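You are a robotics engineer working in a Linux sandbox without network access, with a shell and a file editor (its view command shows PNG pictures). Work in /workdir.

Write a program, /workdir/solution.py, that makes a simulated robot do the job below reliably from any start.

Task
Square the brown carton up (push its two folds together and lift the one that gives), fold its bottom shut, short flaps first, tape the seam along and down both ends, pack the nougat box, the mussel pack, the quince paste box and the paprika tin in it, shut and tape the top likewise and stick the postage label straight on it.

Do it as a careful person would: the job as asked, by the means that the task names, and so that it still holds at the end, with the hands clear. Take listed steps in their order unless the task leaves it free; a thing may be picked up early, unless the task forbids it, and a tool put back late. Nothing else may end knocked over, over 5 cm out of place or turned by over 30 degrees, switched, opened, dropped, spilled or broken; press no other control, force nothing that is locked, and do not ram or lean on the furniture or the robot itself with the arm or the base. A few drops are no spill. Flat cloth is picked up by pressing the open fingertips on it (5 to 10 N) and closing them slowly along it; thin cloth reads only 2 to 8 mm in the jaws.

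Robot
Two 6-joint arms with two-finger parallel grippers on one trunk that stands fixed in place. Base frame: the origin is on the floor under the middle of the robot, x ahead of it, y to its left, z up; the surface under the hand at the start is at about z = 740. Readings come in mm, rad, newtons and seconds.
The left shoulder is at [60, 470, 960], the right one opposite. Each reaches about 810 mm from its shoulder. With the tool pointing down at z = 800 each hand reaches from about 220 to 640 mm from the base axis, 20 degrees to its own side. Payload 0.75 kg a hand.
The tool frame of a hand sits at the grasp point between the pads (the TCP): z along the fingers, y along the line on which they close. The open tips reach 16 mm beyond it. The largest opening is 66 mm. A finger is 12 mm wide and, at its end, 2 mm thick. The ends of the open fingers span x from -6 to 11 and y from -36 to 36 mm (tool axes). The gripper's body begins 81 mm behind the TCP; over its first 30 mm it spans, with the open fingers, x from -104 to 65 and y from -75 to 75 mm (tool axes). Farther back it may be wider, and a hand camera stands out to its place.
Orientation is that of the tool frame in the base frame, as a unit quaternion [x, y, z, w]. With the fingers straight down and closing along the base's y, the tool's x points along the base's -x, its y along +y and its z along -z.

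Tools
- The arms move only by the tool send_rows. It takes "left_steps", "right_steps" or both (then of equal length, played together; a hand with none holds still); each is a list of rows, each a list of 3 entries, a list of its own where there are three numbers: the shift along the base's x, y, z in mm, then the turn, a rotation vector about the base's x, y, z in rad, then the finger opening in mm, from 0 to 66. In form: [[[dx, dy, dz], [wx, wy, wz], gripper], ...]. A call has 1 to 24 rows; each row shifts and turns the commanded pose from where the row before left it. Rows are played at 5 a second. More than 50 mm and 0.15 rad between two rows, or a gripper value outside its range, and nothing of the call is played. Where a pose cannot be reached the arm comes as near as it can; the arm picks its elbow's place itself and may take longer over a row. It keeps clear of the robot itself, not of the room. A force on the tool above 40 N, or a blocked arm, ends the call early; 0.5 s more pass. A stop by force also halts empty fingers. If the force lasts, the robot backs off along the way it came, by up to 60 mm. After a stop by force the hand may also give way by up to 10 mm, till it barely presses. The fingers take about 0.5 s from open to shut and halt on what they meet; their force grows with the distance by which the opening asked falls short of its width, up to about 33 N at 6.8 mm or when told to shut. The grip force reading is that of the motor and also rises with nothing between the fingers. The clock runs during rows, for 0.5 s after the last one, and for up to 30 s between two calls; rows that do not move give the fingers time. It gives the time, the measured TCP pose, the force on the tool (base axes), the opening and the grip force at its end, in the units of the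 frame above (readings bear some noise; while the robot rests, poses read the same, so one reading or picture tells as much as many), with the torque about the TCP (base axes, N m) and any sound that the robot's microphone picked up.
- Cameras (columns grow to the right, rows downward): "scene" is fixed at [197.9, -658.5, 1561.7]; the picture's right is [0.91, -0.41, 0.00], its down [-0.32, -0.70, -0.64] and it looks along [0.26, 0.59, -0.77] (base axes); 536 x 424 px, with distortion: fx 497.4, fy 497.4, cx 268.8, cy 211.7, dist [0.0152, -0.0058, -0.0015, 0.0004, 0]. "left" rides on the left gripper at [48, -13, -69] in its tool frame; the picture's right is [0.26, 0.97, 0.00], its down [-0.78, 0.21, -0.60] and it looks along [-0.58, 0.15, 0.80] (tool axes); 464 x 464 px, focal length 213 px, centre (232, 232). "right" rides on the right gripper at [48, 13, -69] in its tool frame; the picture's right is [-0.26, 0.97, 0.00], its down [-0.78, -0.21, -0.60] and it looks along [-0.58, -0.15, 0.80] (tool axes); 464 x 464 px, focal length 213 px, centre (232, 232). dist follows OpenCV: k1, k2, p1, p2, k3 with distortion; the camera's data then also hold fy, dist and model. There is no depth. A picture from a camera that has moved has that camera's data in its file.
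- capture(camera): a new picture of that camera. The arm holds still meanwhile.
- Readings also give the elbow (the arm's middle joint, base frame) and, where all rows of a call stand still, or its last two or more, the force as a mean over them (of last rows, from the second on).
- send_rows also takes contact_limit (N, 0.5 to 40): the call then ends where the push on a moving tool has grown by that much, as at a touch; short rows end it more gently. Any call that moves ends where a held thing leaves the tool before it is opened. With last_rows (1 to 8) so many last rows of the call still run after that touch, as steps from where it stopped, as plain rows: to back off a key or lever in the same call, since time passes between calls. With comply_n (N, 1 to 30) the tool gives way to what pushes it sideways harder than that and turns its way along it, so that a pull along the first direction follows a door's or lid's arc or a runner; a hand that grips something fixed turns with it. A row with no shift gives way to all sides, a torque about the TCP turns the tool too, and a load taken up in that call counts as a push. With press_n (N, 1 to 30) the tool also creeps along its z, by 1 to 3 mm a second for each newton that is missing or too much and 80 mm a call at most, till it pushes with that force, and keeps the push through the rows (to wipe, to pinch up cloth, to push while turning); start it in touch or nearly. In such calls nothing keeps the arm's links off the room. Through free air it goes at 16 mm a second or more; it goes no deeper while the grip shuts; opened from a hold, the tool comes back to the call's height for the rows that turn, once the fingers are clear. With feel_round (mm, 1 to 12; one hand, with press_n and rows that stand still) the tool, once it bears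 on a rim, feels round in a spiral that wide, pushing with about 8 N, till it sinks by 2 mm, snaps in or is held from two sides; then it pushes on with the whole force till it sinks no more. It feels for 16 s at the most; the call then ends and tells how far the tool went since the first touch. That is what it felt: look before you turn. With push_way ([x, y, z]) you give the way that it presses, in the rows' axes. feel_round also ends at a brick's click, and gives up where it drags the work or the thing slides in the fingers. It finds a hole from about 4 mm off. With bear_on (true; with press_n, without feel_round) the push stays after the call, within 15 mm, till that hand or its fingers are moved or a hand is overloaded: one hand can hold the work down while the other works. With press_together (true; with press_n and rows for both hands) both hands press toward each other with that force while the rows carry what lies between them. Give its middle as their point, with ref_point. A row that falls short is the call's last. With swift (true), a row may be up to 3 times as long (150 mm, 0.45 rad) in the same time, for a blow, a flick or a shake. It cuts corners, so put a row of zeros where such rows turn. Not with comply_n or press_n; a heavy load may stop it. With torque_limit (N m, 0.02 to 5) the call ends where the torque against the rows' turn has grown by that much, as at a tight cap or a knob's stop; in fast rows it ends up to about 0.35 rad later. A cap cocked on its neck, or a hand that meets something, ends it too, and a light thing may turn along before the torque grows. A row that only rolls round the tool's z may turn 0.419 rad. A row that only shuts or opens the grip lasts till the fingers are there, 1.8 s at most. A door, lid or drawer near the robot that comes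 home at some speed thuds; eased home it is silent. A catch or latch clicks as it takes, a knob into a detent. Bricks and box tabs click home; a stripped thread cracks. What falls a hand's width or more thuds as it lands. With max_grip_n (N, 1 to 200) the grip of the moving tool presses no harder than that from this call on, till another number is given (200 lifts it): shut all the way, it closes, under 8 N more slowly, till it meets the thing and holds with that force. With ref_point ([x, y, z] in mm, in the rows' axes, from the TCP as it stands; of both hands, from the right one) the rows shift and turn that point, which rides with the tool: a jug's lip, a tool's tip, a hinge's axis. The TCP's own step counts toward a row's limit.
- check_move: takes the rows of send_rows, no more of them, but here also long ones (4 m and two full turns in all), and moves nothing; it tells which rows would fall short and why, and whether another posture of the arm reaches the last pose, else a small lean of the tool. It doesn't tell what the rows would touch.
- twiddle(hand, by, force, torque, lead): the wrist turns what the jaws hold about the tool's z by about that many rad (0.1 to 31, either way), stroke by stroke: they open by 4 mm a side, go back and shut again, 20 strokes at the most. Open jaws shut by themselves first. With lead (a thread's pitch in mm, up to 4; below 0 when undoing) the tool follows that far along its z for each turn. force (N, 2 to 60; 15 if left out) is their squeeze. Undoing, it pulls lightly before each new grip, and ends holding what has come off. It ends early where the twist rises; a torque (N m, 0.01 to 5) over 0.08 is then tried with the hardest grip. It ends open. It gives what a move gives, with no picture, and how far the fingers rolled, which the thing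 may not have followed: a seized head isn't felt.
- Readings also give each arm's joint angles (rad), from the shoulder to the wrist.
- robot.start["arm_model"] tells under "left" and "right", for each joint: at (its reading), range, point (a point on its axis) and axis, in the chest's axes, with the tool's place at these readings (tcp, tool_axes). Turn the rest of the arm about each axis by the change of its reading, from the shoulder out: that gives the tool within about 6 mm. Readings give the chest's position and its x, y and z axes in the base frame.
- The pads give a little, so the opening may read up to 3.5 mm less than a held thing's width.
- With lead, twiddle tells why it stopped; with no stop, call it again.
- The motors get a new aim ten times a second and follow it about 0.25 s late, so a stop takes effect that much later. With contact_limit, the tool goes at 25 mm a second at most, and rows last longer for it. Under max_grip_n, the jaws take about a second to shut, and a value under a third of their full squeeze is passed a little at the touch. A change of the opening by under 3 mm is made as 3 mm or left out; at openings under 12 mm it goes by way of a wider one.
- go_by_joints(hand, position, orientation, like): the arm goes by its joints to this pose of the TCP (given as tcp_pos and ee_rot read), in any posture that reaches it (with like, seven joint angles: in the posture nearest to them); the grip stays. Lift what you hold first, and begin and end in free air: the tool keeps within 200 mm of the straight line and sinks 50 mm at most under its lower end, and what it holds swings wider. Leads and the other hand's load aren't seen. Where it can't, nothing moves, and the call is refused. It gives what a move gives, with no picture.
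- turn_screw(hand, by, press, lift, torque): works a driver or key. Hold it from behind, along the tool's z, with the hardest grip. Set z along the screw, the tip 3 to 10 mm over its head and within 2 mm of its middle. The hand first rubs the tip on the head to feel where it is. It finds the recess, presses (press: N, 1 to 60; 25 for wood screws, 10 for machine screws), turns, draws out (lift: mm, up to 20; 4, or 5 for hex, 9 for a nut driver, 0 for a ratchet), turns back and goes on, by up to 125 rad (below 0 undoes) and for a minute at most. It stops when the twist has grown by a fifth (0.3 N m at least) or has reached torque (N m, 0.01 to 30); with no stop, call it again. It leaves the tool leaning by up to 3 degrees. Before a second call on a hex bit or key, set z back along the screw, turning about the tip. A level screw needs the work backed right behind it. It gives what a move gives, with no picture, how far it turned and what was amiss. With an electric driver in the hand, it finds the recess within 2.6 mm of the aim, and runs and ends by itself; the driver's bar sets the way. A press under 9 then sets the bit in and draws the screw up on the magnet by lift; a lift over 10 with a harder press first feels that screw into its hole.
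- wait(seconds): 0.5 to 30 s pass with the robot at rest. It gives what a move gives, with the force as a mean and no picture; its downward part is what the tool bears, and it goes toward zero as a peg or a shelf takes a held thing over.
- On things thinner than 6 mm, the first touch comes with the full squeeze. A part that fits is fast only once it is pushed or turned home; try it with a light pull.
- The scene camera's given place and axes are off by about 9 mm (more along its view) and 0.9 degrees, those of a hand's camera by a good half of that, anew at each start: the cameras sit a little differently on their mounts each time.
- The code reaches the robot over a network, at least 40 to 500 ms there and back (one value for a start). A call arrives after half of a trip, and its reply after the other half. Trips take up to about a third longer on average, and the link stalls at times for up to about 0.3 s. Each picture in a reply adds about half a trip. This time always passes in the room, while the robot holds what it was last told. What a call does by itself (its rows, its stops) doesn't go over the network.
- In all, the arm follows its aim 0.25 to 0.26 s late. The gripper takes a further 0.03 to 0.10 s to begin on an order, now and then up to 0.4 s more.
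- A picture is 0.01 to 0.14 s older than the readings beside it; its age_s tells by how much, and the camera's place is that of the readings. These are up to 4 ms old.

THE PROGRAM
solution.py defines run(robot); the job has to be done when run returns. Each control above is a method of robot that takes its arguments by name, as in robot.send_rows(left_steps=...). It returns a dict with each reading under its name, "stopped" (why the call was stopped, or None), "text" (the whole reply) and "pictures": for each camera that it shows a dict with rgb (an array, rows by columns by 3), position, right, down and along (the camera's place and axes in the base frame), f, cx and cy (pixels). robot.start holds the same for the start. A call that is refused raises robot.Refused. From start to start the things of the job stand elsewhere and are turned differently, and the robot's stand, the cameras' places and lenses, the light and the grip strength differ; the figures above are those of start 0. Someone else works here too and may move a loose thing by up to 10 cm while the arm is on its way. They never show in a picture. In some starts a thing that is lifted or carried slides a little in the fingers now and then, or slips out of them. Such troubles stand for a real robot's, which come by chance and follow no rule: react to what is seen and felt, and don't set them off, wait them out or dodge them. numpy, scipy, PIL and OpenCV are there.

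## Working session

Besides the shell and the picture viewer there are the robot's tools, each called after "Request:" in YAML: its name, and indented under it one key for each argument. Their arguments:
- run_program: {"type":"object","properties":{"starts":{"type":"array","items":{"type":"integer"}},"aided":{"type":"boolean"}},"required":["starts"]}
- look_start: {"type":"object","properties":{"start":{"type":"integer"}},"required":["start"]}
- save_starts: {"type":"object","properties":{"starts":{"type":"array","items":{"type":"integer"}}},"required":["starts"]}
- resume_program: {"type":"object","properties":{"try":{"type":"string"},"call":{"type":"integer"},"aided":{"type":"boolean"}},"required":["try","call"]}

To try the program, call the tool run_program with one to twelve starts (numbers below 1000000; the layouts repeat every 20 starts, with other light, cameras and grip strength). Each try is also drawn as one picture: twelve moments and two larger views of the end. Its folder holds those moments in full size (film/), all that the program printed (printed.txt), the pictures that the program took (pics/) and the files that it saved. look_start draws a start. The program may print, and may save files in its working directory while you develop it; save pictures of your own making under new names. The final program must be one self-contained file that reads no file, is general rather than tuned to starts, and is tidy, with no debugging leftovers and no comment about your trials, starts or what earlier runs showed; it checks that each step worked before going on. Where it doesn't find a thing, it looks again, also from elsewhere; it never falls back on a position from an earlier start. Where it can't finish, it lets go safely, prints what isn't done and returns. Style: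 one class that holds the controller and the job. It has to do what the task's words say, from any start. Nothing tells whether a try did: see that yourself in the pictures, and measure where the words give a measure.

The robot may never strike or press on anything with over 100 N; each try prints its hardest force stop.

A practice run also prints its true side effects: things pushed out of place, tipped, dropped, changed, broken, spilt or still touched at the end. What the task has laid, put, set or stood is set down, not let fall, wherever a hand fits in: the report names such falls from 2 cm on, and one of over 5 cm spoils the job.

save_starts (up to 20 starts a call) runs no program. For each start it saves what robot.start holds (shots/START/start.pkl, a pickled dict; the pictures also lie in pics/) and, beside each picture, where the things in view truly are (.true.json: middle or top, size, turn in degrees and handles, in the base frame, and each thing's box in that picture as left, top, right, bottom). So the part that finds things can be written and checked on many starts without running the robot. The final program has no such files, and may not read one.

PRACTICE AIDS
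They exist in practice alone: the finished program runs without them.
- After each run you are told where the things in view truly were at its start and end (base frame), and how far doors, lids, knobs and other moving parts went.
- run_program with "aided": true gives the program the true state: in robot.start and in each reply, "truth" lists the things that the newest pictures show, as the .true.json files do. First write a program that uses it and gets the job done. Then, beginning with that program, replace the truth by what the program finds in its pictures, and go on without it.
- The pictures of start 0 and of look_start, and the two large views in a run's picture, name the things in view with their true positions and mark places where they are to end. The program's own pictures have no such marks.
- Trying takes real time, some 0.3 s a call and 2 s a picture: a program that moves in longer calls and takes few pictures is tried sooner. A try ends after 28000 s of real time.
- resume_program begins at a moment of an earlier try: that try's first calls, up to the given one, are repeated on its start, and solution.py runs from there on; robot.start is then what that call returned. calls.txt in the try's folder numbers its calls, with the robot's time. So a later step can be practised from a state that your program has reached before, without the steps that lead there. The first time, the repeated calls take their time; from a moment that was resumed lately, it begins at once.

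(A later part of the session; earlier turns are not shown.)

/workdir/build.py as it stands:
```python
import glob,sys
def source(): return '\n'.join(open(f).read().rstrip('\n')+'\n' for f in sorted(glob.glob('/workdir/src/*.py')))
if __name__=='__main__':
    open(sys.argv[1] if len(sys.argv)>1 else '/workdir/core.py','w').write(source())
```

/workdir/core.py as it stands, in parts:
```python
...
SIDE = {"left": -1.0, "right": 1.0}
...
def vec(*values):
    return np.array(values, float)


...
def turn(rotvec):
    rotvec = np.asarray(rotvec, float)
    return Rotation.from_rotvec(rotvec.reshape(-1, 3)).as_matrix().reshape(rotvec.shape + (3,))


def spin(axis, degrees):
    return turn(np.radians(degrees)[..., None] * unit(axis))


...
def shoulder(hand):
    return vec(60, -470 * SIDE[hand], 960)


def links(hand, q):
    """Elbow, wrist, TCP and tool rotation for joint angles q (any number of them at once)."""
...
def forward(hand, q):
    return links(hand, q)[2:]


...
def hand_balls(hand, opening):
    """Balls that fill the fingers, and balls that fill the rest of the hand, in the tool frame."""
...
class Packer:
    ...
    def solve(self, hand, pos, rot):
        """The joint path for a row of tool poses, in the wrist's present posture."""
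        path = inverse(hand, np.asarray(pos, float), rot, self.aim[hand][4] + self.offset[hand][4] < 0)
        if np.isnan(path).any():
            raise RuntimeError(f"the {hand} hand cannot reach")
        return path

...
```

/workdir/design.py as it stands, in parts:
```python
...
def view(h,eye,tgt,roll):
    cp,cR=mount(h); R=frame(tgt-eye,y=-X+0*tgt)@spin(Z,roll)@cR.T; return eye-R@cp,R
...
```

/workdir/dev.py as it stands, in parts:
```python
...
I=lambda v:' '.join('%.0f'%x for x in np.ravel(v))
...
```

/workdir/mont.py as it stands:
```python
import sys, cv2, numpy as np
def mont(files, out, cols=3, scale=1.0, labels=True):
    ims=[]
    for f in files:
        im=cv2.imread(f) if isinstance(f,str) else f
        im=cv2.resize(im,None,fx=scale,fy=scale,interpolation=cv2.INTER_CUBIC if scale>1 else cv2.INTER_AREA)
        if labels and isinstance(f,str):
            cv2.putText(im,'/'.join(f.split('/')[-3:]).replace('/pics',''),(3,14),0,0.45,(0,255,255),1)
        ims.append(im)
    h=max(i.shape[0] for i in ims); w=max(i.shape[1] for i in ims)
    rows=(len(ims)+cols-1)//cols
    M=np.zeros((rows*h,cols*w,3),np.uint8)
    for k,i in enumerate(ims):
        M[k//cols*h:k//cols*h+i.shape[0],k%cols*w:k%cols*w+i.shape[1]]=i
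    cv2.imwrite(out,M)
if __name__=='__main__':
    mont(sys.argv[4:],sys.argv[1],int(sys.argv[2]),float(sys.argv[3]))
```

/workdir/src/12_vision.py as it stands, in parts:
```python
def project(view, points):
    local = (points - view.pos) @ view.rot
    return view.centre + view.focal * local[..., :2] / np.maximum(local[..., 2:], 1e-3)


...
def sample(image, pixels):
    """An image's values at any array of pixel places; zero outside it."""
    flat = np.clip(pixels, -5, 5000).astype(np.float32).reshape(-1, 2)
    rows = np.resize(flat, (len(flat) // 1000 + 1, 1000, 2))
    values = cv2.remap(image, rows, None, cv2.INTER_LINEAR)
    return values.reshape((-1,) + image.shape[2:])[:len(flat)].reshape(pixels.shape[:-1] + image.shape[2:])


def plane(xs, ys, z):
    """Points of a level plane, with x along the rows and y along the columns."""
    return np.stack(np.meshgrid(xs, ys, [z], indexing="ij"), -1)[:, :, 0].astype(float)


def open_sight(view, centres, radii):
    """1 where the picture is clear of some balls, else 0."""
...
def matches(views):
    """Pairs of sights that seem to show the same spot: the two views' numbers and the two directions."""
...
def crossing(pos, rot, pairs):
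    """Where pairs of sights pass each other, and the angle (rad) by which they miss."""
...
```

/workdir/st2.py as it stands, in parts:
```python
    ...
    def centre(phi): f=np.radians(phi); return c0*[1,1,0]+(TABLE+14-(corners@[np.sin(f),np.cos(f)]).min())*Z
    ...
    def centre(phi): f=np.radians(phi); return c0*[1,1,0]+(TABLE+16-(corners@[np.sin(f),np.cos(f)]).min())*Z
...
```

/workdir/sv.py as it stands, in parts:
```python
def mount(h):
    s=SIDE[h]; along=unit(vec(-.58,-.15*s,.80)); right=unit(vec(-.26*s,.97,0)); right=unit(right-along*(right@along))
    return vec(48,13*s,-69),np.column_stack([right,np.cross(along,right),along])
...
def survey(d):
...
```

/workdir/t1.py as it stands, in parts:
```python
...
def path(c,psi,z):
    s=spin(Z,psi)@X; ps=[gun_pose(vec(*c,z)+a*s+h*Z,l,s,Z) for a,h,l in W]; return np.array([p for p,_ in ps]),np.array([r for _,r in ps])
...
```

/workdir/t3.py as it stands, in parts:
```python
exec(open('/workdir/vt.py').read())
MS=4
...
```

Request:
run_program:
  starts: [12,13,15,16,17,18,19]
  aided: true

```text
start 12: the program ran to its end; ended at 122 s after 54 calls; force stops 0; side effects: none; picture: runs/082_start12/film.png
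truly, at the start (base frame, mm): brown carton middle [464.0, -161.0, 742.0], turned -56.0 degrees; nougat box middle [624.0, 145.0, 759.0], turned 90.0 degrees; brown carton inside top [430.0, -184.0, 816.0], turned -56.0 degrees; mussel pack middle [539.0, 133.0, 762.0], turned 85.0 degrees; quince paste box middle [443.0, 261.0, 766.0], turned 84.0 degrees; paprika tin middle [563.0, 257.0, 781.0], turned 94.0 degrees; postage label middle [424.0, 137.0, 823.0], turned 88.0 degrees; brown carton left bottom flap middle [379.0, -179.0, 748.0], turned to 0.0 degrees (shut 90.0, open 0.0); brown carton front bottom flap middle [394.0, -209.0, 742.0], turned to 0.0 degrees (shut 90.0, open 0.0); brown carton left wall middle [446.0, -134.0, 748.0], turned to 2.0 degrees (shut 90.0, open 0.0); brown carton left top flap middle [513.0, -88.0, 748.0], turned to 0.0 degrees (shut 90.0, open 0.0); brown carton front top flap middle [535.0, -113.0, 742.0], turned to 0.0 degrees (shut 90.0, open 0.0); brown carton back bottom flap middle [476.0, -328.0, 751.0], turned to 0.0 degrees (shut 90.0, open 0.0); label feeder middle [398.0, 138.0, 785.0], turned 88.0 degrees; brown carton back wall middle [546.0, -280.0, 751.0], turned to 178.0 degrees (shut 90.0, open 0.0); brown carton back top flap middle [616.0, -232.0, 751.0], turned to 0.0 degrees (shut 90.0, open 0.0)
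truly, at the end (base frame, mm): brown carton middle [464.0, -161.0, 742.0], turned -56.0 degrees; nougat box middle [624.0, 145.0, 759.0], turned 90.0 degrees; brown carton inside top [430.0, -184.0, 816.0], turned -56.0 degrees; mussel pack middle [539.0, 133.0, 762.0], turned 85.0 degrees; quince paste box middle [443.0, 261.0, 766.0], turned 84.0 degrees; paprika tin middle [563.0, 257.0, 781.0], turned 94.0 degrees; postage label middle [424.0, 137.0, 823.0], turned 88.0 degrees; red tape gun middle [507.0, -576.0, 777.0], turned 12.0 degrees; tape gun board middle [511.0, -588.0, 744.0], turned -78.0 degrees; brown carton back bottom flap middle [476.0, -328.0, 751.0], turned to 0.0 degrees (shut 90.0, open 0.0)
truly, parts that move: brown carton left bottom flap turns from 90 (shut) to 0 (open) degrees: 0 at the start, 0 to 0 on the way, 0 at the end; brown carton front bottom flap turns from 90 (shut) to 0 (open) degrees: 0 at the start, 0 to 0 on the way, 0 at the end; brown carton left wall turns from 90 (shut) to 0 (open) degrees: 2 at the start, 2 to 2 on the way, 2 at the end; brown carton left top flap turns from 90 (shut) to 0 (open) degrees: 0 at the start, 0 to 0 on the way, 0 at the end; brown carton front top flap turns from 90 (shut) to 0 (open) degrees: 0 at the start, 0 to 0 on the way, 0 at the end; brown carton back bottom flap turns from 90 (shut) to 0 (open) degrees: 0 at the start, 0 to 0 on the way, 0 at the end; brown carton back wall turns from 90 (shut) to 0 (open) degrees: 178 at the start, 178 to 178 on the way, 178 at the end; brown carton back top flap turns from 90 (shut) to 0 (open) degrees: 0 at the start, 0 to 0 on the way, 0 at the end
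121.5

start 13: the program ran to its end; ended at 125 s after 54 calls; force stops 0; side effects: none; picture: runs/082_start13/film.png
truly, at the start (base frame, mm): nougat box middle [290.0, 135.0, 759.0], turned -86.0 degrees; brown carton inside top [402.0, -175.0, 816.0], turned -121.0 degrees; mussel pack middle [374.0, 154.0, 762.0], turned -91.0 degrees; quince paste box middle [479.0, 33.0, 766.0], turned -92.0 degrees; paprika tin middle [360.0, 28.0, 781.0], turned -82.0 degrees; postage label middle [489.0, 158.0, 823.0], turned -88.0 degrees; brown carton left bottom flap middle [386.0, -127.0, 748.0], turned to 0.0 degrees (shut 90.0, open 0.0); brown carton front bottom flap middle [365.0, -153.0, 742.0], turned to 0.0 degrees (shut 90.0, open 0.0); parcel board middle [416.0, 105.0, 744.0], turned -88.0 degrees; label feeder middle [515.0, 159.0, 785.0], turned -88.0 degrees; brown carton back bottom flap middle [290.0, -277.0, 751.0], turned to 0.0 degrees (shut 90.0, open 0.0); brown carton left wall middle [455.0, -169.0, 748.0], turned to 2.0 degrees (shut 90.0, open 0.0); brown carton back wall middle [363.0, -321.0, 751.0], turned to 178.0 degrees (shut 90.0, open 0.0); brown carton left top flap middle [525.0, -211.0, 748.0], turned to 0.0 degrees (shut 90.0, open 0.0); brown carton front top flap middle [511.0, -241.0, 742.0], turned to 0.0 degrees (shut 90.0, open 0.0); brown carton back top flap middle [436.0, -365.0, 751.0], turned to 0.0 degrees (shut 90.0, open 0.0)
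truly, at the end (base frame, mm): nougat box middle [290.0, 135.0, 759.0], turned -86.0 degrees; brown carton inside top [402.0, -175.0, 816.0], turned -121.0 degrees; mussel pack middle [374.0, 154.0, 762.0], turned -91.0 degrees; quince paste box middle [479.0, 33.0, 766.0], turned -92.0 degrees; paprika tin middle [360.0, 28.0, 781.0], turned -82.0 degrees; postage label middle [489.0, 158.0, 823.0], turned -88.0 degrees; red tape gun middle [431.0, -541.0, 777.0], turned -9.0 degrees; tape gun board middle [431.0, -553.0, 744.0], turned -99.0 degrees; brown carton right top flap middle [416.0, -391.0, 744.0], turned to -0.0 degrees (shut 90.0, open 0.0); brown carton right wall middle [346.0, -349.0, 744.0], turned to 2.0 degrees (shut 90.0, open 0.0); brown carton back top flap middle [436.0, -365.0, 751.0], turned to 0.0 degrees (shut 90.0, open 0.0); brown carton back wall middle [363.0, -321.0, 751.0], turned to 178.0 degrees (shut 90.0, open 0.0); brown carton right bottom flap middle [277.0, -307.0, 744.0], turned to -0.0 degrees (shut 90.0, open 0.0); brown carton back bottom flap middle [290.0, -277.0, 751.0], turned to 0.0 degrees (shut 90.0, open 0.0)
truly, parts that move: brown carton left bottom flap turns from 90 (shut) to 0 (open) degrees: 0 at the start, 0 to 0 on the way, 0 at the end; brown carton front bottom flap turns from 90 (shut) to 0 (open) degrees: 0 at the start, 0 to 0 on the way, 0 at the end; brown carton back bottom flap turns from 90 (shut) to 0 (open) degrees: 0 at the start, 0 to 0 on the way, 0 at the end; brown carton left wall turns from 90 (shut) to 0 (open) degrees: 2 at the start, 2 to 2 on the way, 2 at the end; brown carton back wall turns from 90 (shut) to 0 (open) degrees: 178 at the start, 178 to 178 on the way, 178 at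 the end; brown carton left top flap turns from 90 (shut) to 0 (open) degrees: 0 at the start, 0 to 0 on the way, 0 at the end; brown carton front top flap turns from 90 (shut) to 0 (open) degrees: 0 at the start, 0 to 0 on the way, 0 at the end; brown carton back top flap turns from 90 (shut) to 0 (open) degrees: 0 at the start, 0 to 0 on the way, 0 at the end
124.2

start 15: the program ran to its end; ended at 122 s after 54 calls; force stops 0; side effects: none; picture: runs/082_start15/film.png
truly, at the start (base frame, mm): nougat box middle [387.0, 240.0, 759.0], turned -89.0 degrees; brown carton inside top [446.0, -74.0, 816.0], turned -111.0 degrees; mussel pack middle [472.0, 253.0, 762.0], turned -94.0 degrees; quince paste box middle [570.0, 127.0, 766.0], turned -95.0 degrees; paprika tin middle [450.0, 129.0, 781.0], turned -85.0 degrees; postage label middle [587.0, 251.0, 823.0], turned -91.0 degrees; brown carton back bottom flap middle [354.0, -194.0, 751.0], turned to 0.0 degrees (shut 90.0, open 0.0); brown carton front bottom flap middle [405.0, -58.0, 742.0], turned to -0.0 degrees (shut 90.0, open 0.0); brown carton back wall middle [433.0, -224.0, 751.0], turned to 178.0 degrees (shut 90.0, open 0.0); brown carton left bottom flap middle [421.0, -29.0, 748.0], turned to 0.0 degrees (shut 90.0, open 0.0); brown carton left wall middle [497.0, -58.0, 748.0], turned to 2.0 degrees (shut 90.0, open 0.0); brown carton back top flap middle [513.0, -254.0, 751.0], turned to 0.0 degrees (shut 90.0, open 0.0); brown carton front top flap middle [564.0, -119.0, 742.0], turned to -0.0 degrees (shut 90.0, open 0.0); parcel board middle [511.0, 203.0, 744.0], turned -91.0 degrees; brown carton left top flap middle [572.0, -87.0, 748.0], turned to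 0.0 degrees (shut 90.0, open 0.0); label feeder middle [613.0, 251.0, 785.0], turned -91.0 degrees
truly, at the end (base frame, mm): nougat box middle [387.0, 240.0, 759.0], turned -89.0 degrees; brown carton inside top [446.0, -74.0, 816.0], turned -111.0 degrees; mussel pack middle [472.0, 253.0, 762.0], turned -94.0 degrees; quince paste box middle [570.0, 127.0, 766.0], turned -95.0 degrees; paprika tin middle [450.0, 129.0, 781.0], turned -85.0 degrees; postage label middle [587.0, 251.0, 823.0], turned -91.0 degrees; red tape gun middle [499.0, -439.0, 777.0], turned -3.0 degrees; tape gun board middle [500.0, -452.0, 744.0], turned -93.0 degrees
truly, parts that move: brown carton back bottom flap turns from 90 (shut) to 0 (open) degrees: 0 at the start, 0 to 0 on the way, 0 at the end; brown carton front bottom flap turns from 90 (shut) to 0 (open) degrees: -0 at the start, -0 to -0 on the way, -0 at the end; brown carton back wall turns from 90 (shut) to 0 (open) degrees: 178 at the start, 178 to 178 on the way, 178 at the end; brown carton left bottom flap turns from 90 (shut) to 0 (open) degrees: 0 at the start, 0 to 0 on the way, 0 at the end; brown carton left wall turns from 90 (shut) to 0 (open) degrees: 2 at the start, 2 to 2 on the way, 2 at the end; brown carton back top flap turns from 90 (shut) to 0 (open) degrees: 0 at the start, 0 to 0 on the way, 0 at the end; brown carton front top flap turns from 90 (shut) to 0 (open) degrees: -0 at the start, -0 to -0 on the way, -0 at the end; brown carton left top flap turns from 90 (shut) to 0 (open) degrees: 0 at the start, 0 to 0 on the way, 0 at the end
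122.2

start 16: the program ran to its end; ended at 117 s after 54 calls; force stops 0; side effects: none; picture: runs/082_start16/film.png
truly, at the start (base frame, mm): nougat box middle [578.0, 4.0, 759.0], turned 89.0 degrees; brown carton inside top [438.0, -253.0, 816.0], turned -100.0 degrees; mussel pack middle [492.0, -6.0, 762.0], turned 84.0 degrees; quince paste box middle [399.0, 124.0, 766.0], turned 83.0 degrees; paprika tin middle [519.0, 118.0, 781.0], turned 93.0 degrees; postage label middle [377.0, 0.0, 823.0], turned 87.0 degrees; label feeder middle [351.0, 2.0, 785.0], turned 87.0 degrees; brown carton left bottom flap middle [405.0, -214.0, 748.0], turned to 0.0 degrees (shut 90.0, open 0.0); brown carton front bottom flap middle [396.0, -246.0, 742.0], turned to 0.0 degrees (shut 90.0, open 0.0); brown carton left wall middle [485.0, -229.0, 748.0], turned to 2.0 degrees (shut 90.0, open 0.0); brown carton back bottom flap middle [370.0, -388.0, 751.0], turned to 0.0 degrees (shut 90.0, open 0.0); brown carton back wall middle [454.0, -404.0, 751.0], turned to 178.0 degrees (shut 90.0, open 0.0); brown carton left top flap middle [565.0, -243.0, 748.0], turned to 0.0 degrees (shut 90.0, open 0.0); parcel board middle [455.0, 46.0, 744.0], turned 87.0 degrees; brown carton front top flap middle [563.0, -276.0, 742.0], turned to 0.0 degrees (shut 90.0, open 0.0); brown carton back top flap middle [537.0, -419.0, 751.0], turned to 0.0 degrees (shut 90.0, open 0.0)
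truly, at the end (base frame, mm): nougat box middle [578.0, 4.0, 759.0], turned 89.0 degrees; brown carton inside top [438.0, -253.0, 816.0], turned -100.0 degrees; mussel pack middle [492.0, -6.0, 762.0], turned 84.0 degrees; quince paste box middle [399.0, 124.0, 766.0], turned 83.0 degrees; paprika tin middle [519.0, 118.0, 781.0], turned 93.0 degrees; postage label middle [377.0, 0.0, 823.0], turned 87.0 degrees; red tape gun middle [448.0, -625.0, 777.0], turned 6.0 degrees; tape gun board middle [450.0, -637.0, 744.0], turned -84.0 degrees; brown carton back bottom flap middle [370.0, -388.0, 751.0], turned to 0.0 degrees (shut 90.0, open 0.0); brown carton back wall middle [454.0, -404.0, 751.0], turned to 178.0 degrees (shut 90.0, open 0.0); brown carton back top flap middle [537.0, -419.0, 751.0], turned to 0.0 degrees (shut 90.0, open 0.0)
truly, parts that move: brown carton left bottom flap turns from 90 (shut) to 0 (open) degrees: 0 at the start, 0 to 0 on the way, 0 at the end; brown carton front bottom flap turns from 90 (shut) to 0 (open) degrees: 0 at the start, 0 to 0 on the way, 0 at the end; brown carton left wall turns from 90 (shut) to 0 (open) degrees: 2 at the start, 2 to 2 on the way, 2 at the end; brown carton back bottom flap turns from 90 (shut) to 0 (open) degrees: 0 at the start, 0 to 0 on the way, 0 at the end; brown carton back wall turns from 90 (shut) to 0 (open) degrees: 178 at the start, 178 to 178 on the way, 178 at the end; brown carton left top flap turns from 90 (shut) to 0 (open) degrees: 0 at the start, 0 to 0 on the way, 0 at the end; brown carton front top flap turns from 90 (shut) to 0 (open) degrees: 0 at the start, 0 to 0 on the way, 0 at the end; brown carton back top flap turns from 90 (shut) to 0 (open) degrees: 0 at the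 start, 0 to 0 on the way, 0 at the end
116.9

start 17: the program ran to its end; ended at 128 s after 54 calls; force stops 0; side effects: none; picture: runs/082_start17/film.png
truly, at the start (base frame, mm): brown carton middle [468.0, -172.0, 742.0], turned -83.0 degrees; nougat box middle [347.0, 184.0, 759.0], turned -90.0 degrees; brown carton inside top [426.0, -177.0, 816.0], turned -83.0 degrees; mussel pack middle [433.0, 197.0, 762.0], turned -95.0 degrees; quince paste box middle [529.0, 69.0, 766.0], turned -96.0 degrees; paprika tin middle [409.0, 73.0, 781.0], turned -86.0 degrees; postage label middle [548.0, 194.0, 823.0], turned -92.0 degrees; brown carton left bottom flap middle [384.0, -149.0, 748.0], turned to 0.0 degrees (shut 90.0, open 0.0); brown carton front bottom flap middle [384.0, -182.0, 742.0], turned to 0.0 degrees (shut 90.0, open 0.0); brown carton left wall middle [464.0, -140.0, 748.0], turned to 2.0 degrees (shut 90.0, open 0.0); brown carton left top flap middle [545.0, -130.0, 748.0], turned to 0.0 degrees (shut 90.0, open 0.0); brown carton back bottom flap middle [401.0, -326.0, 751.0], turned to 0.0 degrees (shut 90.0, open 0.0); brown carton front top flap middle [553.0, -162.0, 742.0], turned to 0.0 degrees (shut 90.0, open 0.0); brown carton back wall middle [485.0, -316.0, 751.0], turned to 178.0 degrees (shut 90.0, open 0.0); parcel board middle [471.0, 146.0, 744.0], turned -92.0 degrees; brown carton back top flap middle [570.0, -306.0, 751.0], turned to 0.0 degrees (shut 90.0, open 0.0)
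truly, at the end (base frame, mm): nougat box middle [347.0, 184.0, 759.0], turned -90.0 degrees; brown carton inside top [426.0, -177.0, 816.0], turned -83.0 degrees; mussel pack middle [433.0, 197.0, 762.0], turned -95.0 degrees; quince paste box middle [529.0, 69.0, 766.0], turned -96.0 degrees; paprika tin middle [409.0, 73.0, 781.0], turned -86.0 degrees; postage label middle [548.0, 194.0, 823.0], turned -92.0 degrees; red tape gun middle [456.0, -510.0, 777.0], turned -6.0 degrees; tape gun board middle [456.0, -522.0, 744.0], turned -96.0 degrees; brown carton back bottom flap middle [401.0, -326.0, 751.0], turned to 0.0 degrees (shut 90.0, open 0.0); brown carton back wall middle [485.0, -316.0, 751.0], turned to 178.0 degrees (shut 90.0, open 0.0)
truly, parts that move: brown carton left bottom flap turns from 90 (shut) to 0 (open) degrees: 0 at the start, 0 to 0 on the way, 0 at the end; brown carton front bottom flap turns from 90 (shut) to 0 (open) degrees: 0 at the start, 0 to 0 on the way, 0 at the end; brown carton left wall turns from 90 (shut) to 0 (open) degrees: 2 at the start, 2 to 2 on the way, 2 at the end; brown carton left top flap turns from 90 (shut) to 0 (open) degrees: 0 at the start, 0 to 0 on the way, 0 at the end; brown carton back bottom flap turns from 90 (shut) to 0 (open) degrees: 0 at the start, 0 to 0 on the way, 0 at the end; brown carton front top flap turns from 90 (shut) to 0 (open) degrees: 0 at the start, 0 to 0 on the way, 0 at the end; brown carton back wall turns from 90 (shut) to 0 (open) degrees: 178 at the start, 178 to 178 on the way, 178 at the end; brown carton back top flap turns from 90 (shut) to 0 (open) degrees: 0 at the start, 0 to 0 on the way, 0 at the end
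127.2

start 18: the program ran to its end; ended at 117 s after 54 calls; force stops 0; side effects: none; picture: runs/082_start18/film.png
truly, at the start (base frame, mm): brown carton middle [464.0, -231.0, 742.0], turned -86.0 degrees; nougat box middle [439.0, 231.0, 759.0], turned -177.0 degrees; brown carton inside top [422.0, -233.0, 816.0], turned -86.0 degrees; mussel pack middle [455.0, 146.0, 762.0], turned 178.0 degrees; quince paste box middle [332.0, 44.0, 766.0], turned 177.0 degrees; paprika tin middle [330.0, 163.0, 781.0], turned -173.0 degrees; postage label middle [457.0, 31.0, 823.0], turned -179.0 degrees; label feeder middle [458.0, 5.0, 785.0], turned -179.0 degrees; parcel board middle [406.0, 105.0, 744.0], turned -179.0 degrees; brown carton back wall middle [473.0, -375.0, 751.0], turned to 178.0 degrees (shut 90.0, open 0.0); brown carton back bottom flap middle [389.0, -381.0, 751.0], turned to 0.0 degrees (shut 90.0, open 0.0); brown carton front bottom flap middle [379.0, -236.0, 742.0], turned to 0.0 degrees (shut 90.0, open 0.0); brown carton left wall middle [462.0, -198.0, 748.0], turned to 2.0 degrees (shut 90.0, open 0.0); brown carton left bottom flap middle [381.0, -203.0, 748.0], turned to 0.0 degrees (shut 90.0, open 0.0); brown carton back top flap middle [558.0, -370.0, 751.0], turned to 0.0 degrees (shut 90.0, open 0.0); brown carton front top flap middle [549.0, -225.0, 742.0], turned to 0.0 degrees (shut 90.0, open 0.0)
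truly, at the end (base frame, mm): nougat box middle [439.0, 231.0, 759.0], turned -177.0 degrees; brown carton inside top [422.0, -233.0, 816.0], turned -86.0 degrees; mussel pack middle [455.0, 146.0, 762.0], turned 178.0 degrees; quince paste box middle [332.0, 44.0, 766.0], turned 177.0 degrees; paprika tin middle [330.0, 163.0, 781.0], turned -173.0 degrees; postage label middle [457.0, 31.0, 823.0], turned -179.0 degrees; red tape gun middle [467.0, -606.0, 777.0], turned 5.0 degrees; tape gun board middle [469.0, -618.0, 744.0], turned -85.0 degrees; brown carton back bottom flap middle [389.0, -381.0, 751.0], turned to 0.0 degrees (shut 90.0, open 0.0); brown carton back wall middle [473.0, -375.0, 751.0], turned to 178.0 degrees (shut 90.0, open 0.0)
truly, parts that move: brown carton back wall turns from 90 (shut) to 0 (open) degrees: 178 at the start, 178 to 178 on the way, 178 at the end; brown carton back bottom flap turns from 90 (shut) to 0 (open) degrees: 0 at the start, 0 to 0 on the way, 0 at the end; brown carton front bottom flap turns from 90 (shut) to 0 (open) degrees: 0 at the start, 0 to 0 on the way, 0 at the end; brown carton left wall turns from 90 (shut) to 0 (open) degrees: 2 at the start, 2 to 2 on the way, 2 at the end; brown carton left bottom flap turns from 90 (shut) to 0 (open) degrees: 0 at the start, 0 to 0 on the way, 0 at the end; brown carton back top flap turns from 90 (shut) to 0 (open) degrees: 0 at the start, 0 to 0 on the way, 0 at the end; brown carton front top flap turns from 90 (shut) to 0 (open) degrees: 0 at the start, 0 to 0 on the way, 0 at the end; brown carton left top flap turns from 90 (shut) to 0 (open) degrees: 0 at the start, 0 to 0 on the way, 0 at the end
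117.0

start 19: the program ran to its end; ended at 127 s after 54 calls; force stops 0; side effects: none; picture: runs/082_start19/film.png
truly, at the start (base frame, mm): nougat box middle [490.0, 204.0, 759.0], turned -177.0 degrees; brown carton inside top [409.0, -241.0, 816.0], turned -95.0 degrees; mussel pack middle [505.0, 119.0, 762.0], turned 178.0 degrees; quince paste box middle [381.0, 18.0, 766.0], turned 177.0 degrees; paprika tin middle [380.0, 138.0, 781.0], turned -173.0 degrees; postage label middle [506.0, 4.0, 823.0], turned -179.0 degrees; brown carton back wall middle [438.0, -389.0, 751.0], turned to 178.0 degrees (shut 90.0, open 0.0); brown carton back top flap middle [523.0, -396.0, 751.0], turned to 0.0 degrees (shut 90.0, open 0.0); brown carton back bottom flap middle [354.0, -381.0, 751.0], turned to 0.0 degrees (shut 90.0, open 0.0); brown carton left wall middle [454.0, -212.0, 748.0], turned to 2.0 degrees (shut 90.0, open 0.0); brown carton front top flap middle [536.0, -252.0, 742.0], turned to 0.0 degrees (shut 90.0, open 0.0); brown carton front bottom flap middle [367.0, -237.0, 742.0], turned to 0.0 degrees (shut 90.0, open 0.0); brown carton left top flap middle [535.0, -219.0, 748.0], turned to 0.0 degrees (shut 90.0, open 0.0); brown carton left bottom flap middle [373.0, -205.0, 748.0], turned to 0.0 degrees (shut 90.0, open 0.0); carton leaflet middle [752.0, -338.0, 873.0], turned -87.0 degrees; red tape gun middle [411.0, -663.0, 777.0], turned 6.0 degrees
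truly, at the end (base frame, mm): nougat box middle [490.0, 204.0, 759.0], turned -177.0 degrees; brown carton inside top [409.0, -241.0, 816.0], turned -95.0 degrees; mussel pack middle [505.0, 119.0, 762.0], turned 178.0 degrees; quince paste box middle [381.0, 18.0, 766.0], turned 177.0 degrees; paprika tin middle [380.0, 138.0, 781.0], turned -173.0 degrees; postage label middle [506.0, 4.0, 823.0], turned -179.0 degrees; red tape gun middle [411.0, -663.0, 777.0], turned 6.0 degrees; tape gun board middle [414.0, -675.0, 744.0], turned -84.0 degrees; brown carton back bottom flap middle [354.0, -381.0, 751.0], turned to 0.0 degrees (shut 90.0, open 0.0); brown carton back wall middle [438.0, -389.0, 751.0], turned to 178.0 degrees (shut 90.0, open 0.0); brown carton back top flap middle [523.0, -396.0, 751.0], turned to 0.0 degrees (shut 90.0, open 0.0)
truly, parts that move: brown carton back wall turns from 90 (shut) to 0 (open) degrees: 178 at the start, 178 to 178 on the way, 178 at the end; brown carton back top flap turns from 90 (shut) to 0 (open) degrees: 0 at the start, 0 to 0 on the way, 0 at the end; brown carton back bottom flap turns from 90 (shut) to 0 (open) degrees: 0 at the start, 0 to 0 on the way, 0 at the end; brown carton left wall turns from 90 (shut) to 0 (open) degrees: 2 at the start, 2 to 2 on the way, 2 at the end; brown carton front top flap turns from 90 (shut) to 0 (open) degrees: 0 at the start, 0 to 0 on the way, 0 at the end; brown carton front bottom flap turns from 90 (shut) to 0 (open) degrees: 0 at the start, 0 to 0 on the way, 0 at the end; brown carton left top flap turns from 90 (shut) to 0 (open) degrees: 0 at the start, 0 to 0 on the way, 0 at the end; brown carton left bottom flap turns from 90 (shut) to 0 (open) degrees: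 0 at the start, 0 to 0 on the way, 0 at the end
126.9
```

```bash
cd /workdir; cat >> src/12_vision.py <<'E'

def true_camera(view, error):
    """A camera's place, given the errors of its arm's six joints and the shift and turn of its mount."""
    pos, rot = view.mount[0] + error[6:9], turn(error[9:]) @ view.mount[1]
    if view.camera == "scene":
        return pos, rot
    tool_pos, tool_rot = forward(view.camera, view.joints + error[:6])
    return tool_pos + tool_rot @ pos, tool_rot @ rot


def calibrate(views, pairs):
    """The errors of the cameras that make matching sights meet, and the points where they meet."""
    usual = np.array([[0.04] * 6 + [5.0] * 3 + [0.006] * 3] * 2 + [[0.0] * 6 + [7.0] * 3 + [0.015] * 3])

    def errors(x):
        return dict(zip(("left", "right", "scene"), x.reshape(3, 12) * usual))

    def meet(x):
        return crossing(*map(np.array, zip(*[true_camera(view, errors(x)[view.camera]) for view in views])), pairs)

    x = np.zeros(36)
    for scale in np.repeat([0.05, 0.025, 0.012, 0.006, 0.003, 0.002, 0.002], 2):
        miss = meet(x)[1]
        weight = 1 / (1 + (miss / scale) ** 2) / max(scale, 0.004)
        slope = np.array([(meet(x + 1e-3 * step)[1] - miss) / 1e-3 * weight for step in np.eye(36)])
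        x = x - np.linalg.solve(slope @ slope.T + np.eye(36), slope @ (miss * weight) + x)
    points, miss = meet(x)
    return errors(x), points[np.abs(miss) < 0.003]

E
cat > vt.py <<'E'
exec(open('/workdir/dev.py').read())
from mont import mont
def arm_balls(h,q,gap):
    f,b=hand_balls(h,gap); l=np.vstack([f,b]); e,w,p,R=links(h,q); part=np.linspace(0,1,8)[:,None]
    return np.vstack([p+l[:,:3]@R.T,e+part*(w-e),shoulder(h)+part*(e-shoulder(h))]),np.r_[l[:,3]*1.05+3,np.full(8,42.),np.full(8,55.)]
def load(run):
    D=pickle.load(open(glob.glob('/workdir/runs/%s/survey.pkl'%run)[0],'rb')); V=[]; T={}
    for d in D:
        p=d['pic']; c=d['cam']; v=Record(camera=c,rgb=p['rgb'],focal=vec(p['f'],p.get('fy',p['f'])),centre=vec(p['cx'],p['cy']),pos=np.array(p['position']),rot=np.column_stack([p['right'],p['down'],p['along']]))
        if 'dist' in p: v.rgb=cv2.undistort(v.rgb,np.array([[v.focal[0],0,v.centre[0]],[0,v.focal[1],v.centre[1]],[0,0,1]]),np.array(p['dist']))
        if c in SIDE: tp,tR=d['pose'][c]; v.mount=(v.pos-tp)@tR,tR.T@v.rot; v.joints=d['q'][c]
        else: v.mount=v.pos,v.rot
        B=[arm_balls(h,d['q'][h],66) for h in SIDE]; v.clear=open_sight(v,np.vstack([b[0] for b in B]),np.concatenate([b[1] for b in B])); V.append(v)
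        for t in d['truth']: T[t['name']]=t
    return V,T
def cal(s):
    V,T=load('08[012]_start%d'%s); f='/workdir/v/cal%d.pkl'%s
    if not os.path.exists(f): P=matches(V); pickle.dump((P,)+calibrate(V,P),open(f,'wb'))
    P,E,pts=pickle.load(open(f,'rb'))
    for v in V: v.pos,v.rot=true_camera(v,E[v.camera])
    return V,T,E,pts,P
E
cat > t2.py <<'E'
exec(open('/workdir/vt.py').read())
ims=[]
for s in range(20):
    V,T,E,pts,P=cal(s); out=[]
    for nme in ('nougat box','mussel pack','quince paste box','paprika tin','postage label'):
        tt=T[nme]; l=(pts-tt['centre'])@spin(Z,tt['yaw']); hs=np.array(tt['size'])/2; k=(np.abs(l[:,:2])<hs[:2]-3).all(1)&(np.abs(l[:,2]-hs[2])<15); out.append(np.median(l[k,2]-hs[2]))
    print(s,len(P[0]),len(pts),np.round(out,1),'dq',I(np.degrees(E['left'][:6])*10),'|',I(np.degrees(E['right'][:6])*10),'scene',I(E['scene'][6:9]))
    G=plane(np.arange(950,100,-3),np.arange(550,-850,-3),742); A=[]
    for v in V:
        uv=project(v,G); a=sample(v.rgb,uv).astype('f'); a[sample(v.clear,uv)<.99]=np.nan; A.append(a)
    im=np.nan_to_num(np.nanmedian(A,0)).astype('u1')[...,::-1].copy(); cv2.putText(im,str(s),(3,18),0,.6,(0,255,0),2); ims.append(im)
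mont(ims,'v/a.png',4,1)
E
time python3 t2.py 2>/dev/null
```

```text
0 6234 4735 [-2.2 -2.8 -3.4 -2.3 -3. ] dq 6 1 4 -0 -2 -1 | -8 2 4 2 30 -14 scene -6 -8 9
1 5558 3986 [2.  2.5 3.  2.3 3.8] dq 6 -1 -4 -3 -8 2 | -9 0 -5 11 13 -33 scene -3 2 18
2 4510 2994 [1.7 1.5 1.3 1.9 1.7] dq 18 -1 -2 -37 -2 11 | 3 2 -5 -23 28 -40 scene -1 3 4
3 5010 4023 [-0.8 -0.7  0.  -0.1  0.3] dq 1 -5 6 3 -22 15 | -14 -1 -1 30 -3 23 scene -0 -5 -5
4 4528 2952 [-2.  -2.6 -3.4 -2.3 -2.6] dq 3 4 1 -31 13 4 | 18 7 -3 -37 -9 18 scene 1 4 -1
5 6169 4640 [0.7 0.6 0.6 1.2 0.4] dq 8 -2 2 -12 1 -2 | -7 2 0 15 18 15 scene -2 -0 -5
6 4676 3518 [1.4 1.2 1.  1.2 1.7] dq 0 -2 1 -14 -1 -8 | 3 1 -3 4 -14 -9 scene 6 3 -5
7 5296 3628 [-2.4 -2.4 -0.9 -1.5 -1.1] dq 20 9 -8 -47 3 1 | -11 4 -1 19 14 -2 scene -3 -0 8
8 4747 3584 [0.7 1.  0.2 0.  3. ] dq -12 -2 -2 22 18 -9 | 5 1 2 -6 -7 -5 scene -5 -2 9
9 3386 2246 [-1.6 -2.  -3.1 -2.2 -1. ] dq -5 3 -3 7 0 -6 | 0 3 -4 4 -12 19 scene 2 -2 -17
10 4387 2974 [-1.6 -2.3 -3.1 -2.9 -2.1] dq 1 -1 9 -18 1 -20 | -2 3 1 22 -18 -50 scene -1 8 -7
11 4249 2962 [-1.3 -0.9 -0.9 -1.4  0.5] dq 7 1 -0 -16 -28 12 | -20 0 -3 46 -3 -3 scene -6 0 4
12 4715 3534 [-1.  -0.8 -1.  -1.2  0.3] dq 6 -0 0 -10 -1 10 | 8 3 -2 -24 -0 7 scene 4 0 2
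13 5290 3606 [-1.4 -1.3 -1.  -0.8 -0.6] dq -11 -3 3 24 14 27 | 2 1 1 -0 -0 1 scene -6 3 2
14 4453 2673 [ 0.1  0.1  0.5 -0.3  1.9] dq -0 -7 8 0 3 -9 | 2 -2 -1 -7 8 -15 scene -1 3 2
15 3085 2288 [1.7 2.5 3.6 2.4 4.1] dq -6 -5 -0 17 2 -14 | 3 -5 4 -12 2 -20 scene 1 -2 -12
16 6128 4545 [-1.3 -1.1 -0.9 -1.2  0.3] dq -16 1 -4 28 15 5 | 12 2 1 -26 -19 5 scene 2 -1 -3
17 4398 3195 [-1.9 -2.6 -4.  -2.7 -1.9] dq -16 2 -3 43 2 -24 | 6 8 -2 -23 -8 -16 scene -0 6 -15
18 5125 3421 [0.8 0.9 1.7 1.4 2.8] dq 8 -4 6 -35 26 8 | 12 1 -2 -15 13 10 scene -6 3 8
19 5753 4366 [-2.1 -2.1 -1.5 -1.7 -1.4] dq 0 -0 4 -1 8 22 | 0 1 3 -4 14 -32 scene 0 -2 -2
real	2m53.281s
user	3m33.329s
sys	0m23.786s
```

View /workdir/v/a.png

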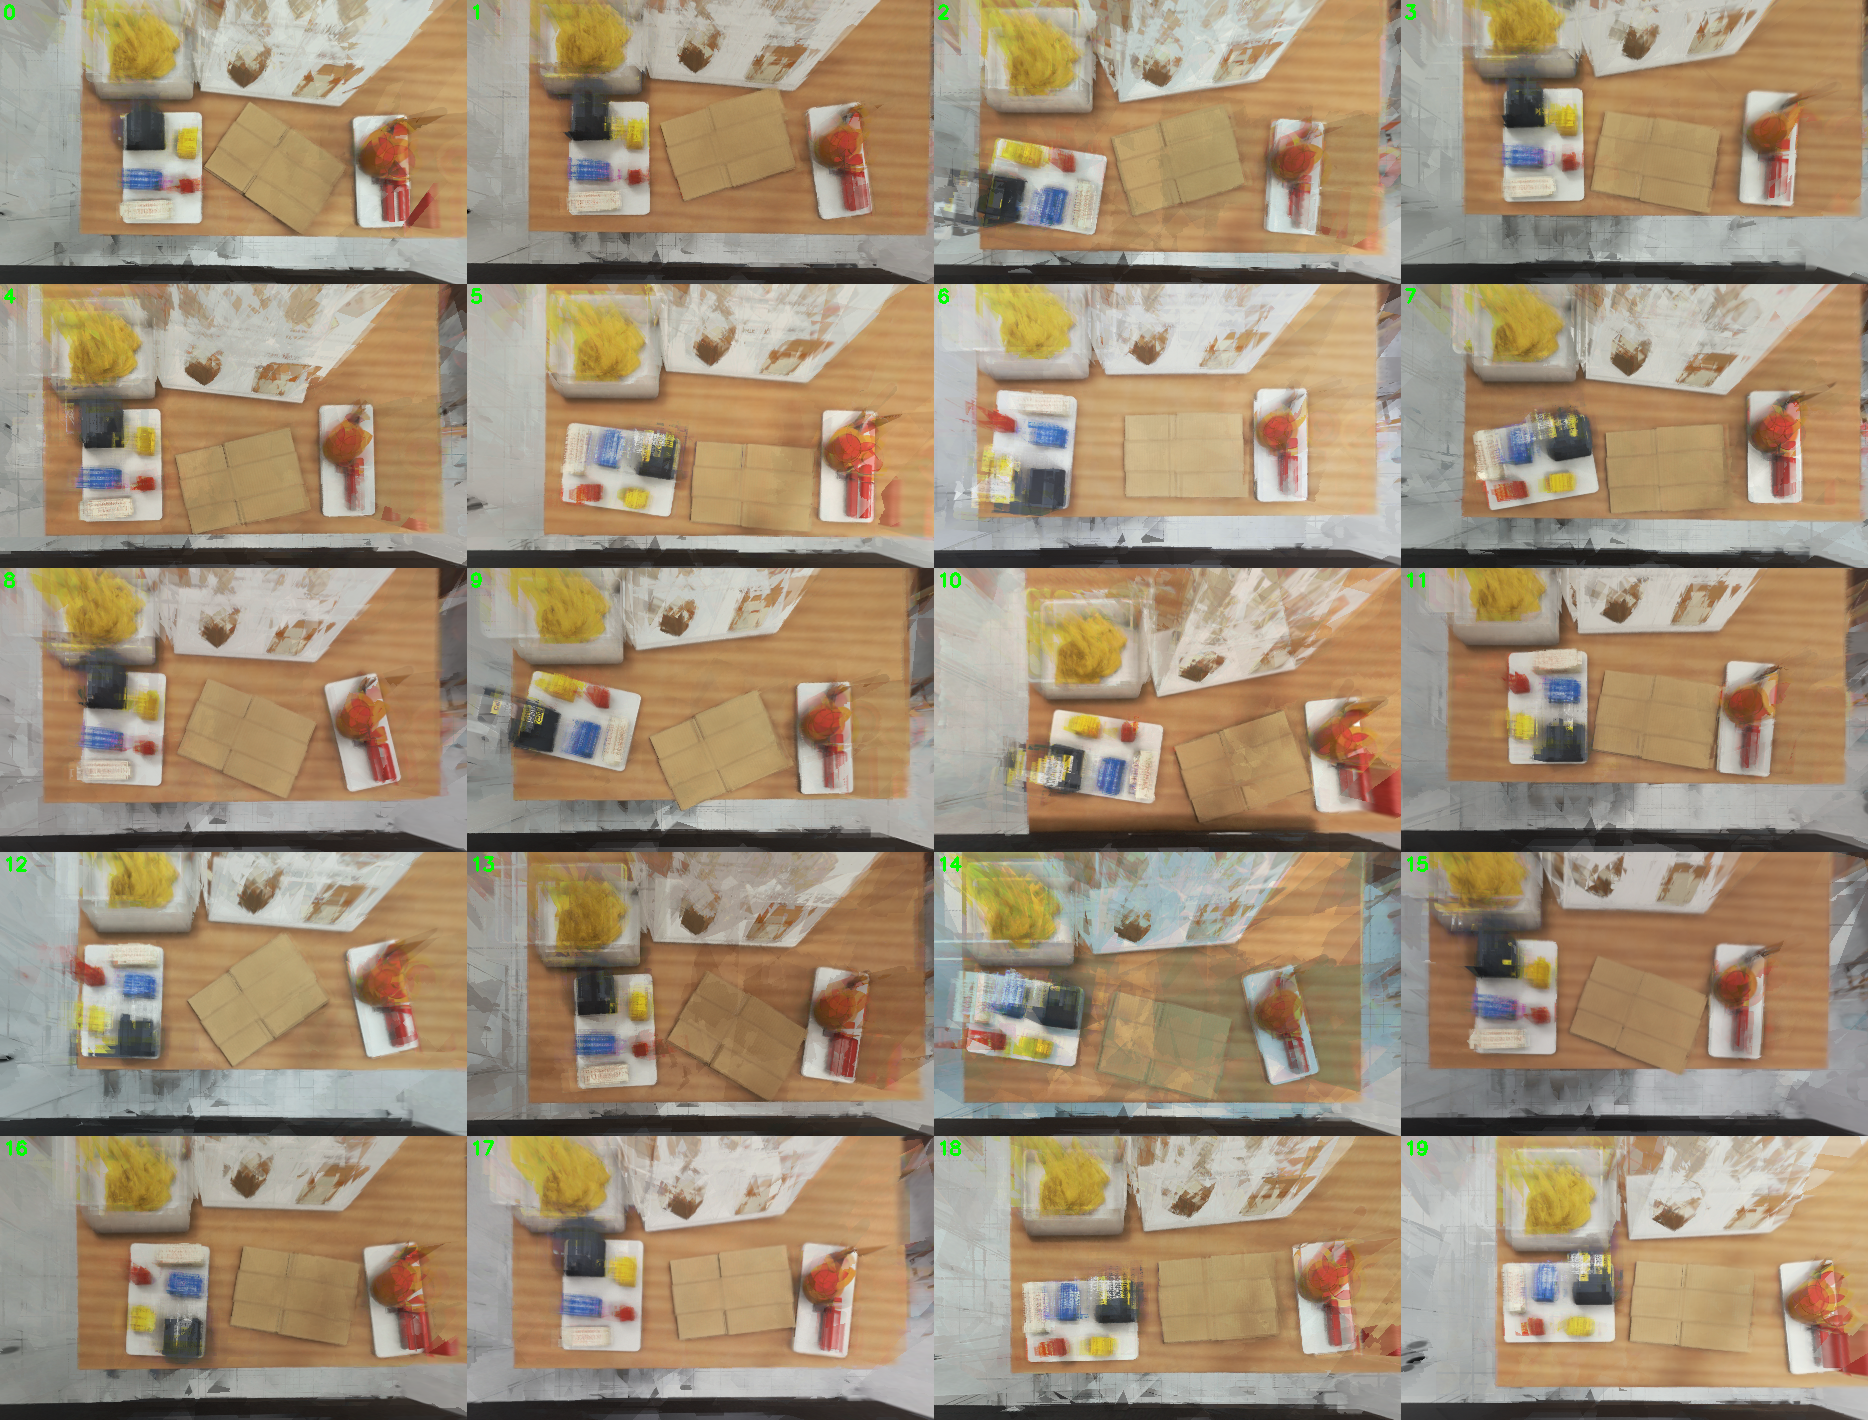

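```bash
cd /workdir; cat > t2.py <<'E'
exec(open('/workdir/vt.py').read())
def patch(c,yaw,sx,sy): return (plane(np.linspace(-sx,sx,9),np.linspace(-sy,sy,9),0)@spin(Z,yaw).T+c).reshape(-1,3)
for s in (0,6,12,13,14,15):
    V,T,E,pts,P=cal(s); c=T['brown carton inside']; u=spin(Z,c['yaw'])@X; cc=vec(*c['top'][:2],750)+u*70-np.cross(Z,u)*42
    R={'cart':patch(cc,c['yaw'],150,100),'noug':patch(vec(*T['nougat box']['centre'])+11*Z,T['nougat box']['yaw'],64,23)}
    for cam in ('left','right','scene'):
        out={k:[] for k in ('cart','noug','wood','white')}
        for v in V:
            if v.camera!=cam: continue
            for k,p in R.items():
                uv=project(v,p); ok=sample(v.clear,uv)>.99
                if ok.sum()>30: out[k].append(np.median(sample(v.rgb,uv)[ok],0))
            px=v.rgb[v.clear>0].astype(float); l=np.log(px+8); w=(px.min(1)>110)&(np.abs(l[:,0]-l[:,2]+.1)<.35); 
            if w.sum()>500: out['white'].append(np.median(px[w],0))
        f=lambda A:'%3.0f-%3.0f a%5.2f±%.2f b%5.2f±%.2f'%(min(a[1] for a in A),max(a[1] for a in A),np.mean([np.log(a[0]/a[1]) for a in A]),np.std([np.log(a[0]/a[1]) for a in A]),np.mean([np.log(a[1]/a[2]) for a in A]),np.std([np.log(a[1]/a[2]) for a in A])) if A else '-'
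        print(s,cam[0],' | '.join(k+' '+f(A) for k,A in out.items() if k!='wood'))
V=cal(14)[0]; mont([v.rgb[...,::-1] for v in (V[0],V[6],V[10],V[12],V[17],V[20])],'v/a.png',6,.6)
E
python3 t2.py
```

```text
0 l cart 153-165 a 0.16±0.01 b 0.39±0.01 | noug 166-234 a 0.00±0.02 b 0.10±0.03 | white 177-216 a-0.03±0.01 b 0.03±0.01
0 r cart 111-153 a 0.19±0.02 b 0.40±0.01 | noug 201-235 a 0.01±0.01 b 0.13±0.01 | white 167-226 a-0.03±0.01 b 0.04±0.01
0 s cart 138-138 a 0.21±0.00 b 0.43±0.00 | noug 196-196 a 0.05±0.00 b 0.13±0.00 | white 166-166 a-0.01±0.00 b 0.05±0.00
6 l cart 177-193 a 0.12±0.01 b 0.27±0.00 | noug 204-252 a 0.02±0.01 b 0.07±0.01 | white 187-234 a-0.01±0.01 b 0.01±0.01
6 r cart 152-186 a 0.14±0.02 b 0.26±0.02 | noug 203-238 a 0.01±0.00 b 0.04±0.00 | white 184-233 a-0.02±0.00 b-0.02±0.01
6 s cart 166-166 a 0.16±0.00 b 0.30±0.00 | noug 218-218 a 0.04±0.00 b 0.06±0.00 | white 191-191 a-0.02±0.00 b-0.01±0.00
12 l cart 156-176 a 0.14±0.00 b 0.35±0.00 | noug 217-244 a 0.01±0.01 b 0.08±0.00 | white 164-201 a-0.04±0.01 b 0.00±0.00
12 r cart 134-181 a 0.15±0.02 b 0.35±0.01 | noug 211-247 a-0.01±0.00 b 0.08±0.01 | white 157-231 a-0.06±0.01 b 0.00±0.01
12 s cart 132-132 a 0.18±0.00 b 0.38±0.00 | noug 202-202 a 0.02±0.00 b 0.12±0.00 | white 161-161 a-0.06±0.00 b 0.02±0.00
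13 l cart 126-149 a 0.23±0.02 b 0.40±0.00 | noug 176-238 a 0.02±0.01 b 0.11±0.03 | white 163-204 a 0.01±0.01 b 0.04±0.01
13 r cart  88-108 a 0.30±0.02 b 0.43±0.01 | noug 147-168 a 0.08±0.01 b 0.14±0.01 | white 126-156 a 0.06±0.01 b 0.06±0.01
13 s cart 123-123 a 0.25±0.00 b 0.37±0.00 | noug 199-199 a 0.03±0.00 b 0.13±0.00 | white 166-166 a-0.02±0.00 b 0.02±0.00
14 l cart 157-183 a 0.18±0.01 b 0.39±0.00 | noug 231-247 a 0.03±0.01 b 0.11±0.01 | white 189-241 a 0.00±0.01 b 0.04±0.01
14 r cart 114-135 a 0.03±0.02 b 0.31±0.00 | noug 192-199 a-0.13±0.01 b 0.02±0.01 | white 161-191 a-0.17±0.01 b-0.04±0.01
14 s cart 125-125 a 0.26±0.00 b 0.39±0.00 | noug 193-193 a 0.09±0.00 b 0.09±0.00 | white 155-155 a 0.02±0.00 b 0.02±0.00
15 l cart 126-134 a 0.24±0.01 b 0.34±0.00 | noug 176-204 a 0.05±0.01 b 0.10±0.02 | white 138-181 a 0.01±0.01 b-0.01±0.01
15 r cart 111-140 a 0.25±0.04 b 0.34±0.01 | noug 190-208 a 0.04±0.01 b 0.11±0.00 | white 143-207 a-0.02±0.01 b 0.00±0.01
15 s cart 121-121 a 0.28±0.00 b 0.35±0.00 | noug 196-196 a 0.09±0.00 b 0.14±0.00 | white 159-159 a 0.03±0.00 b 0.03±0.00
```

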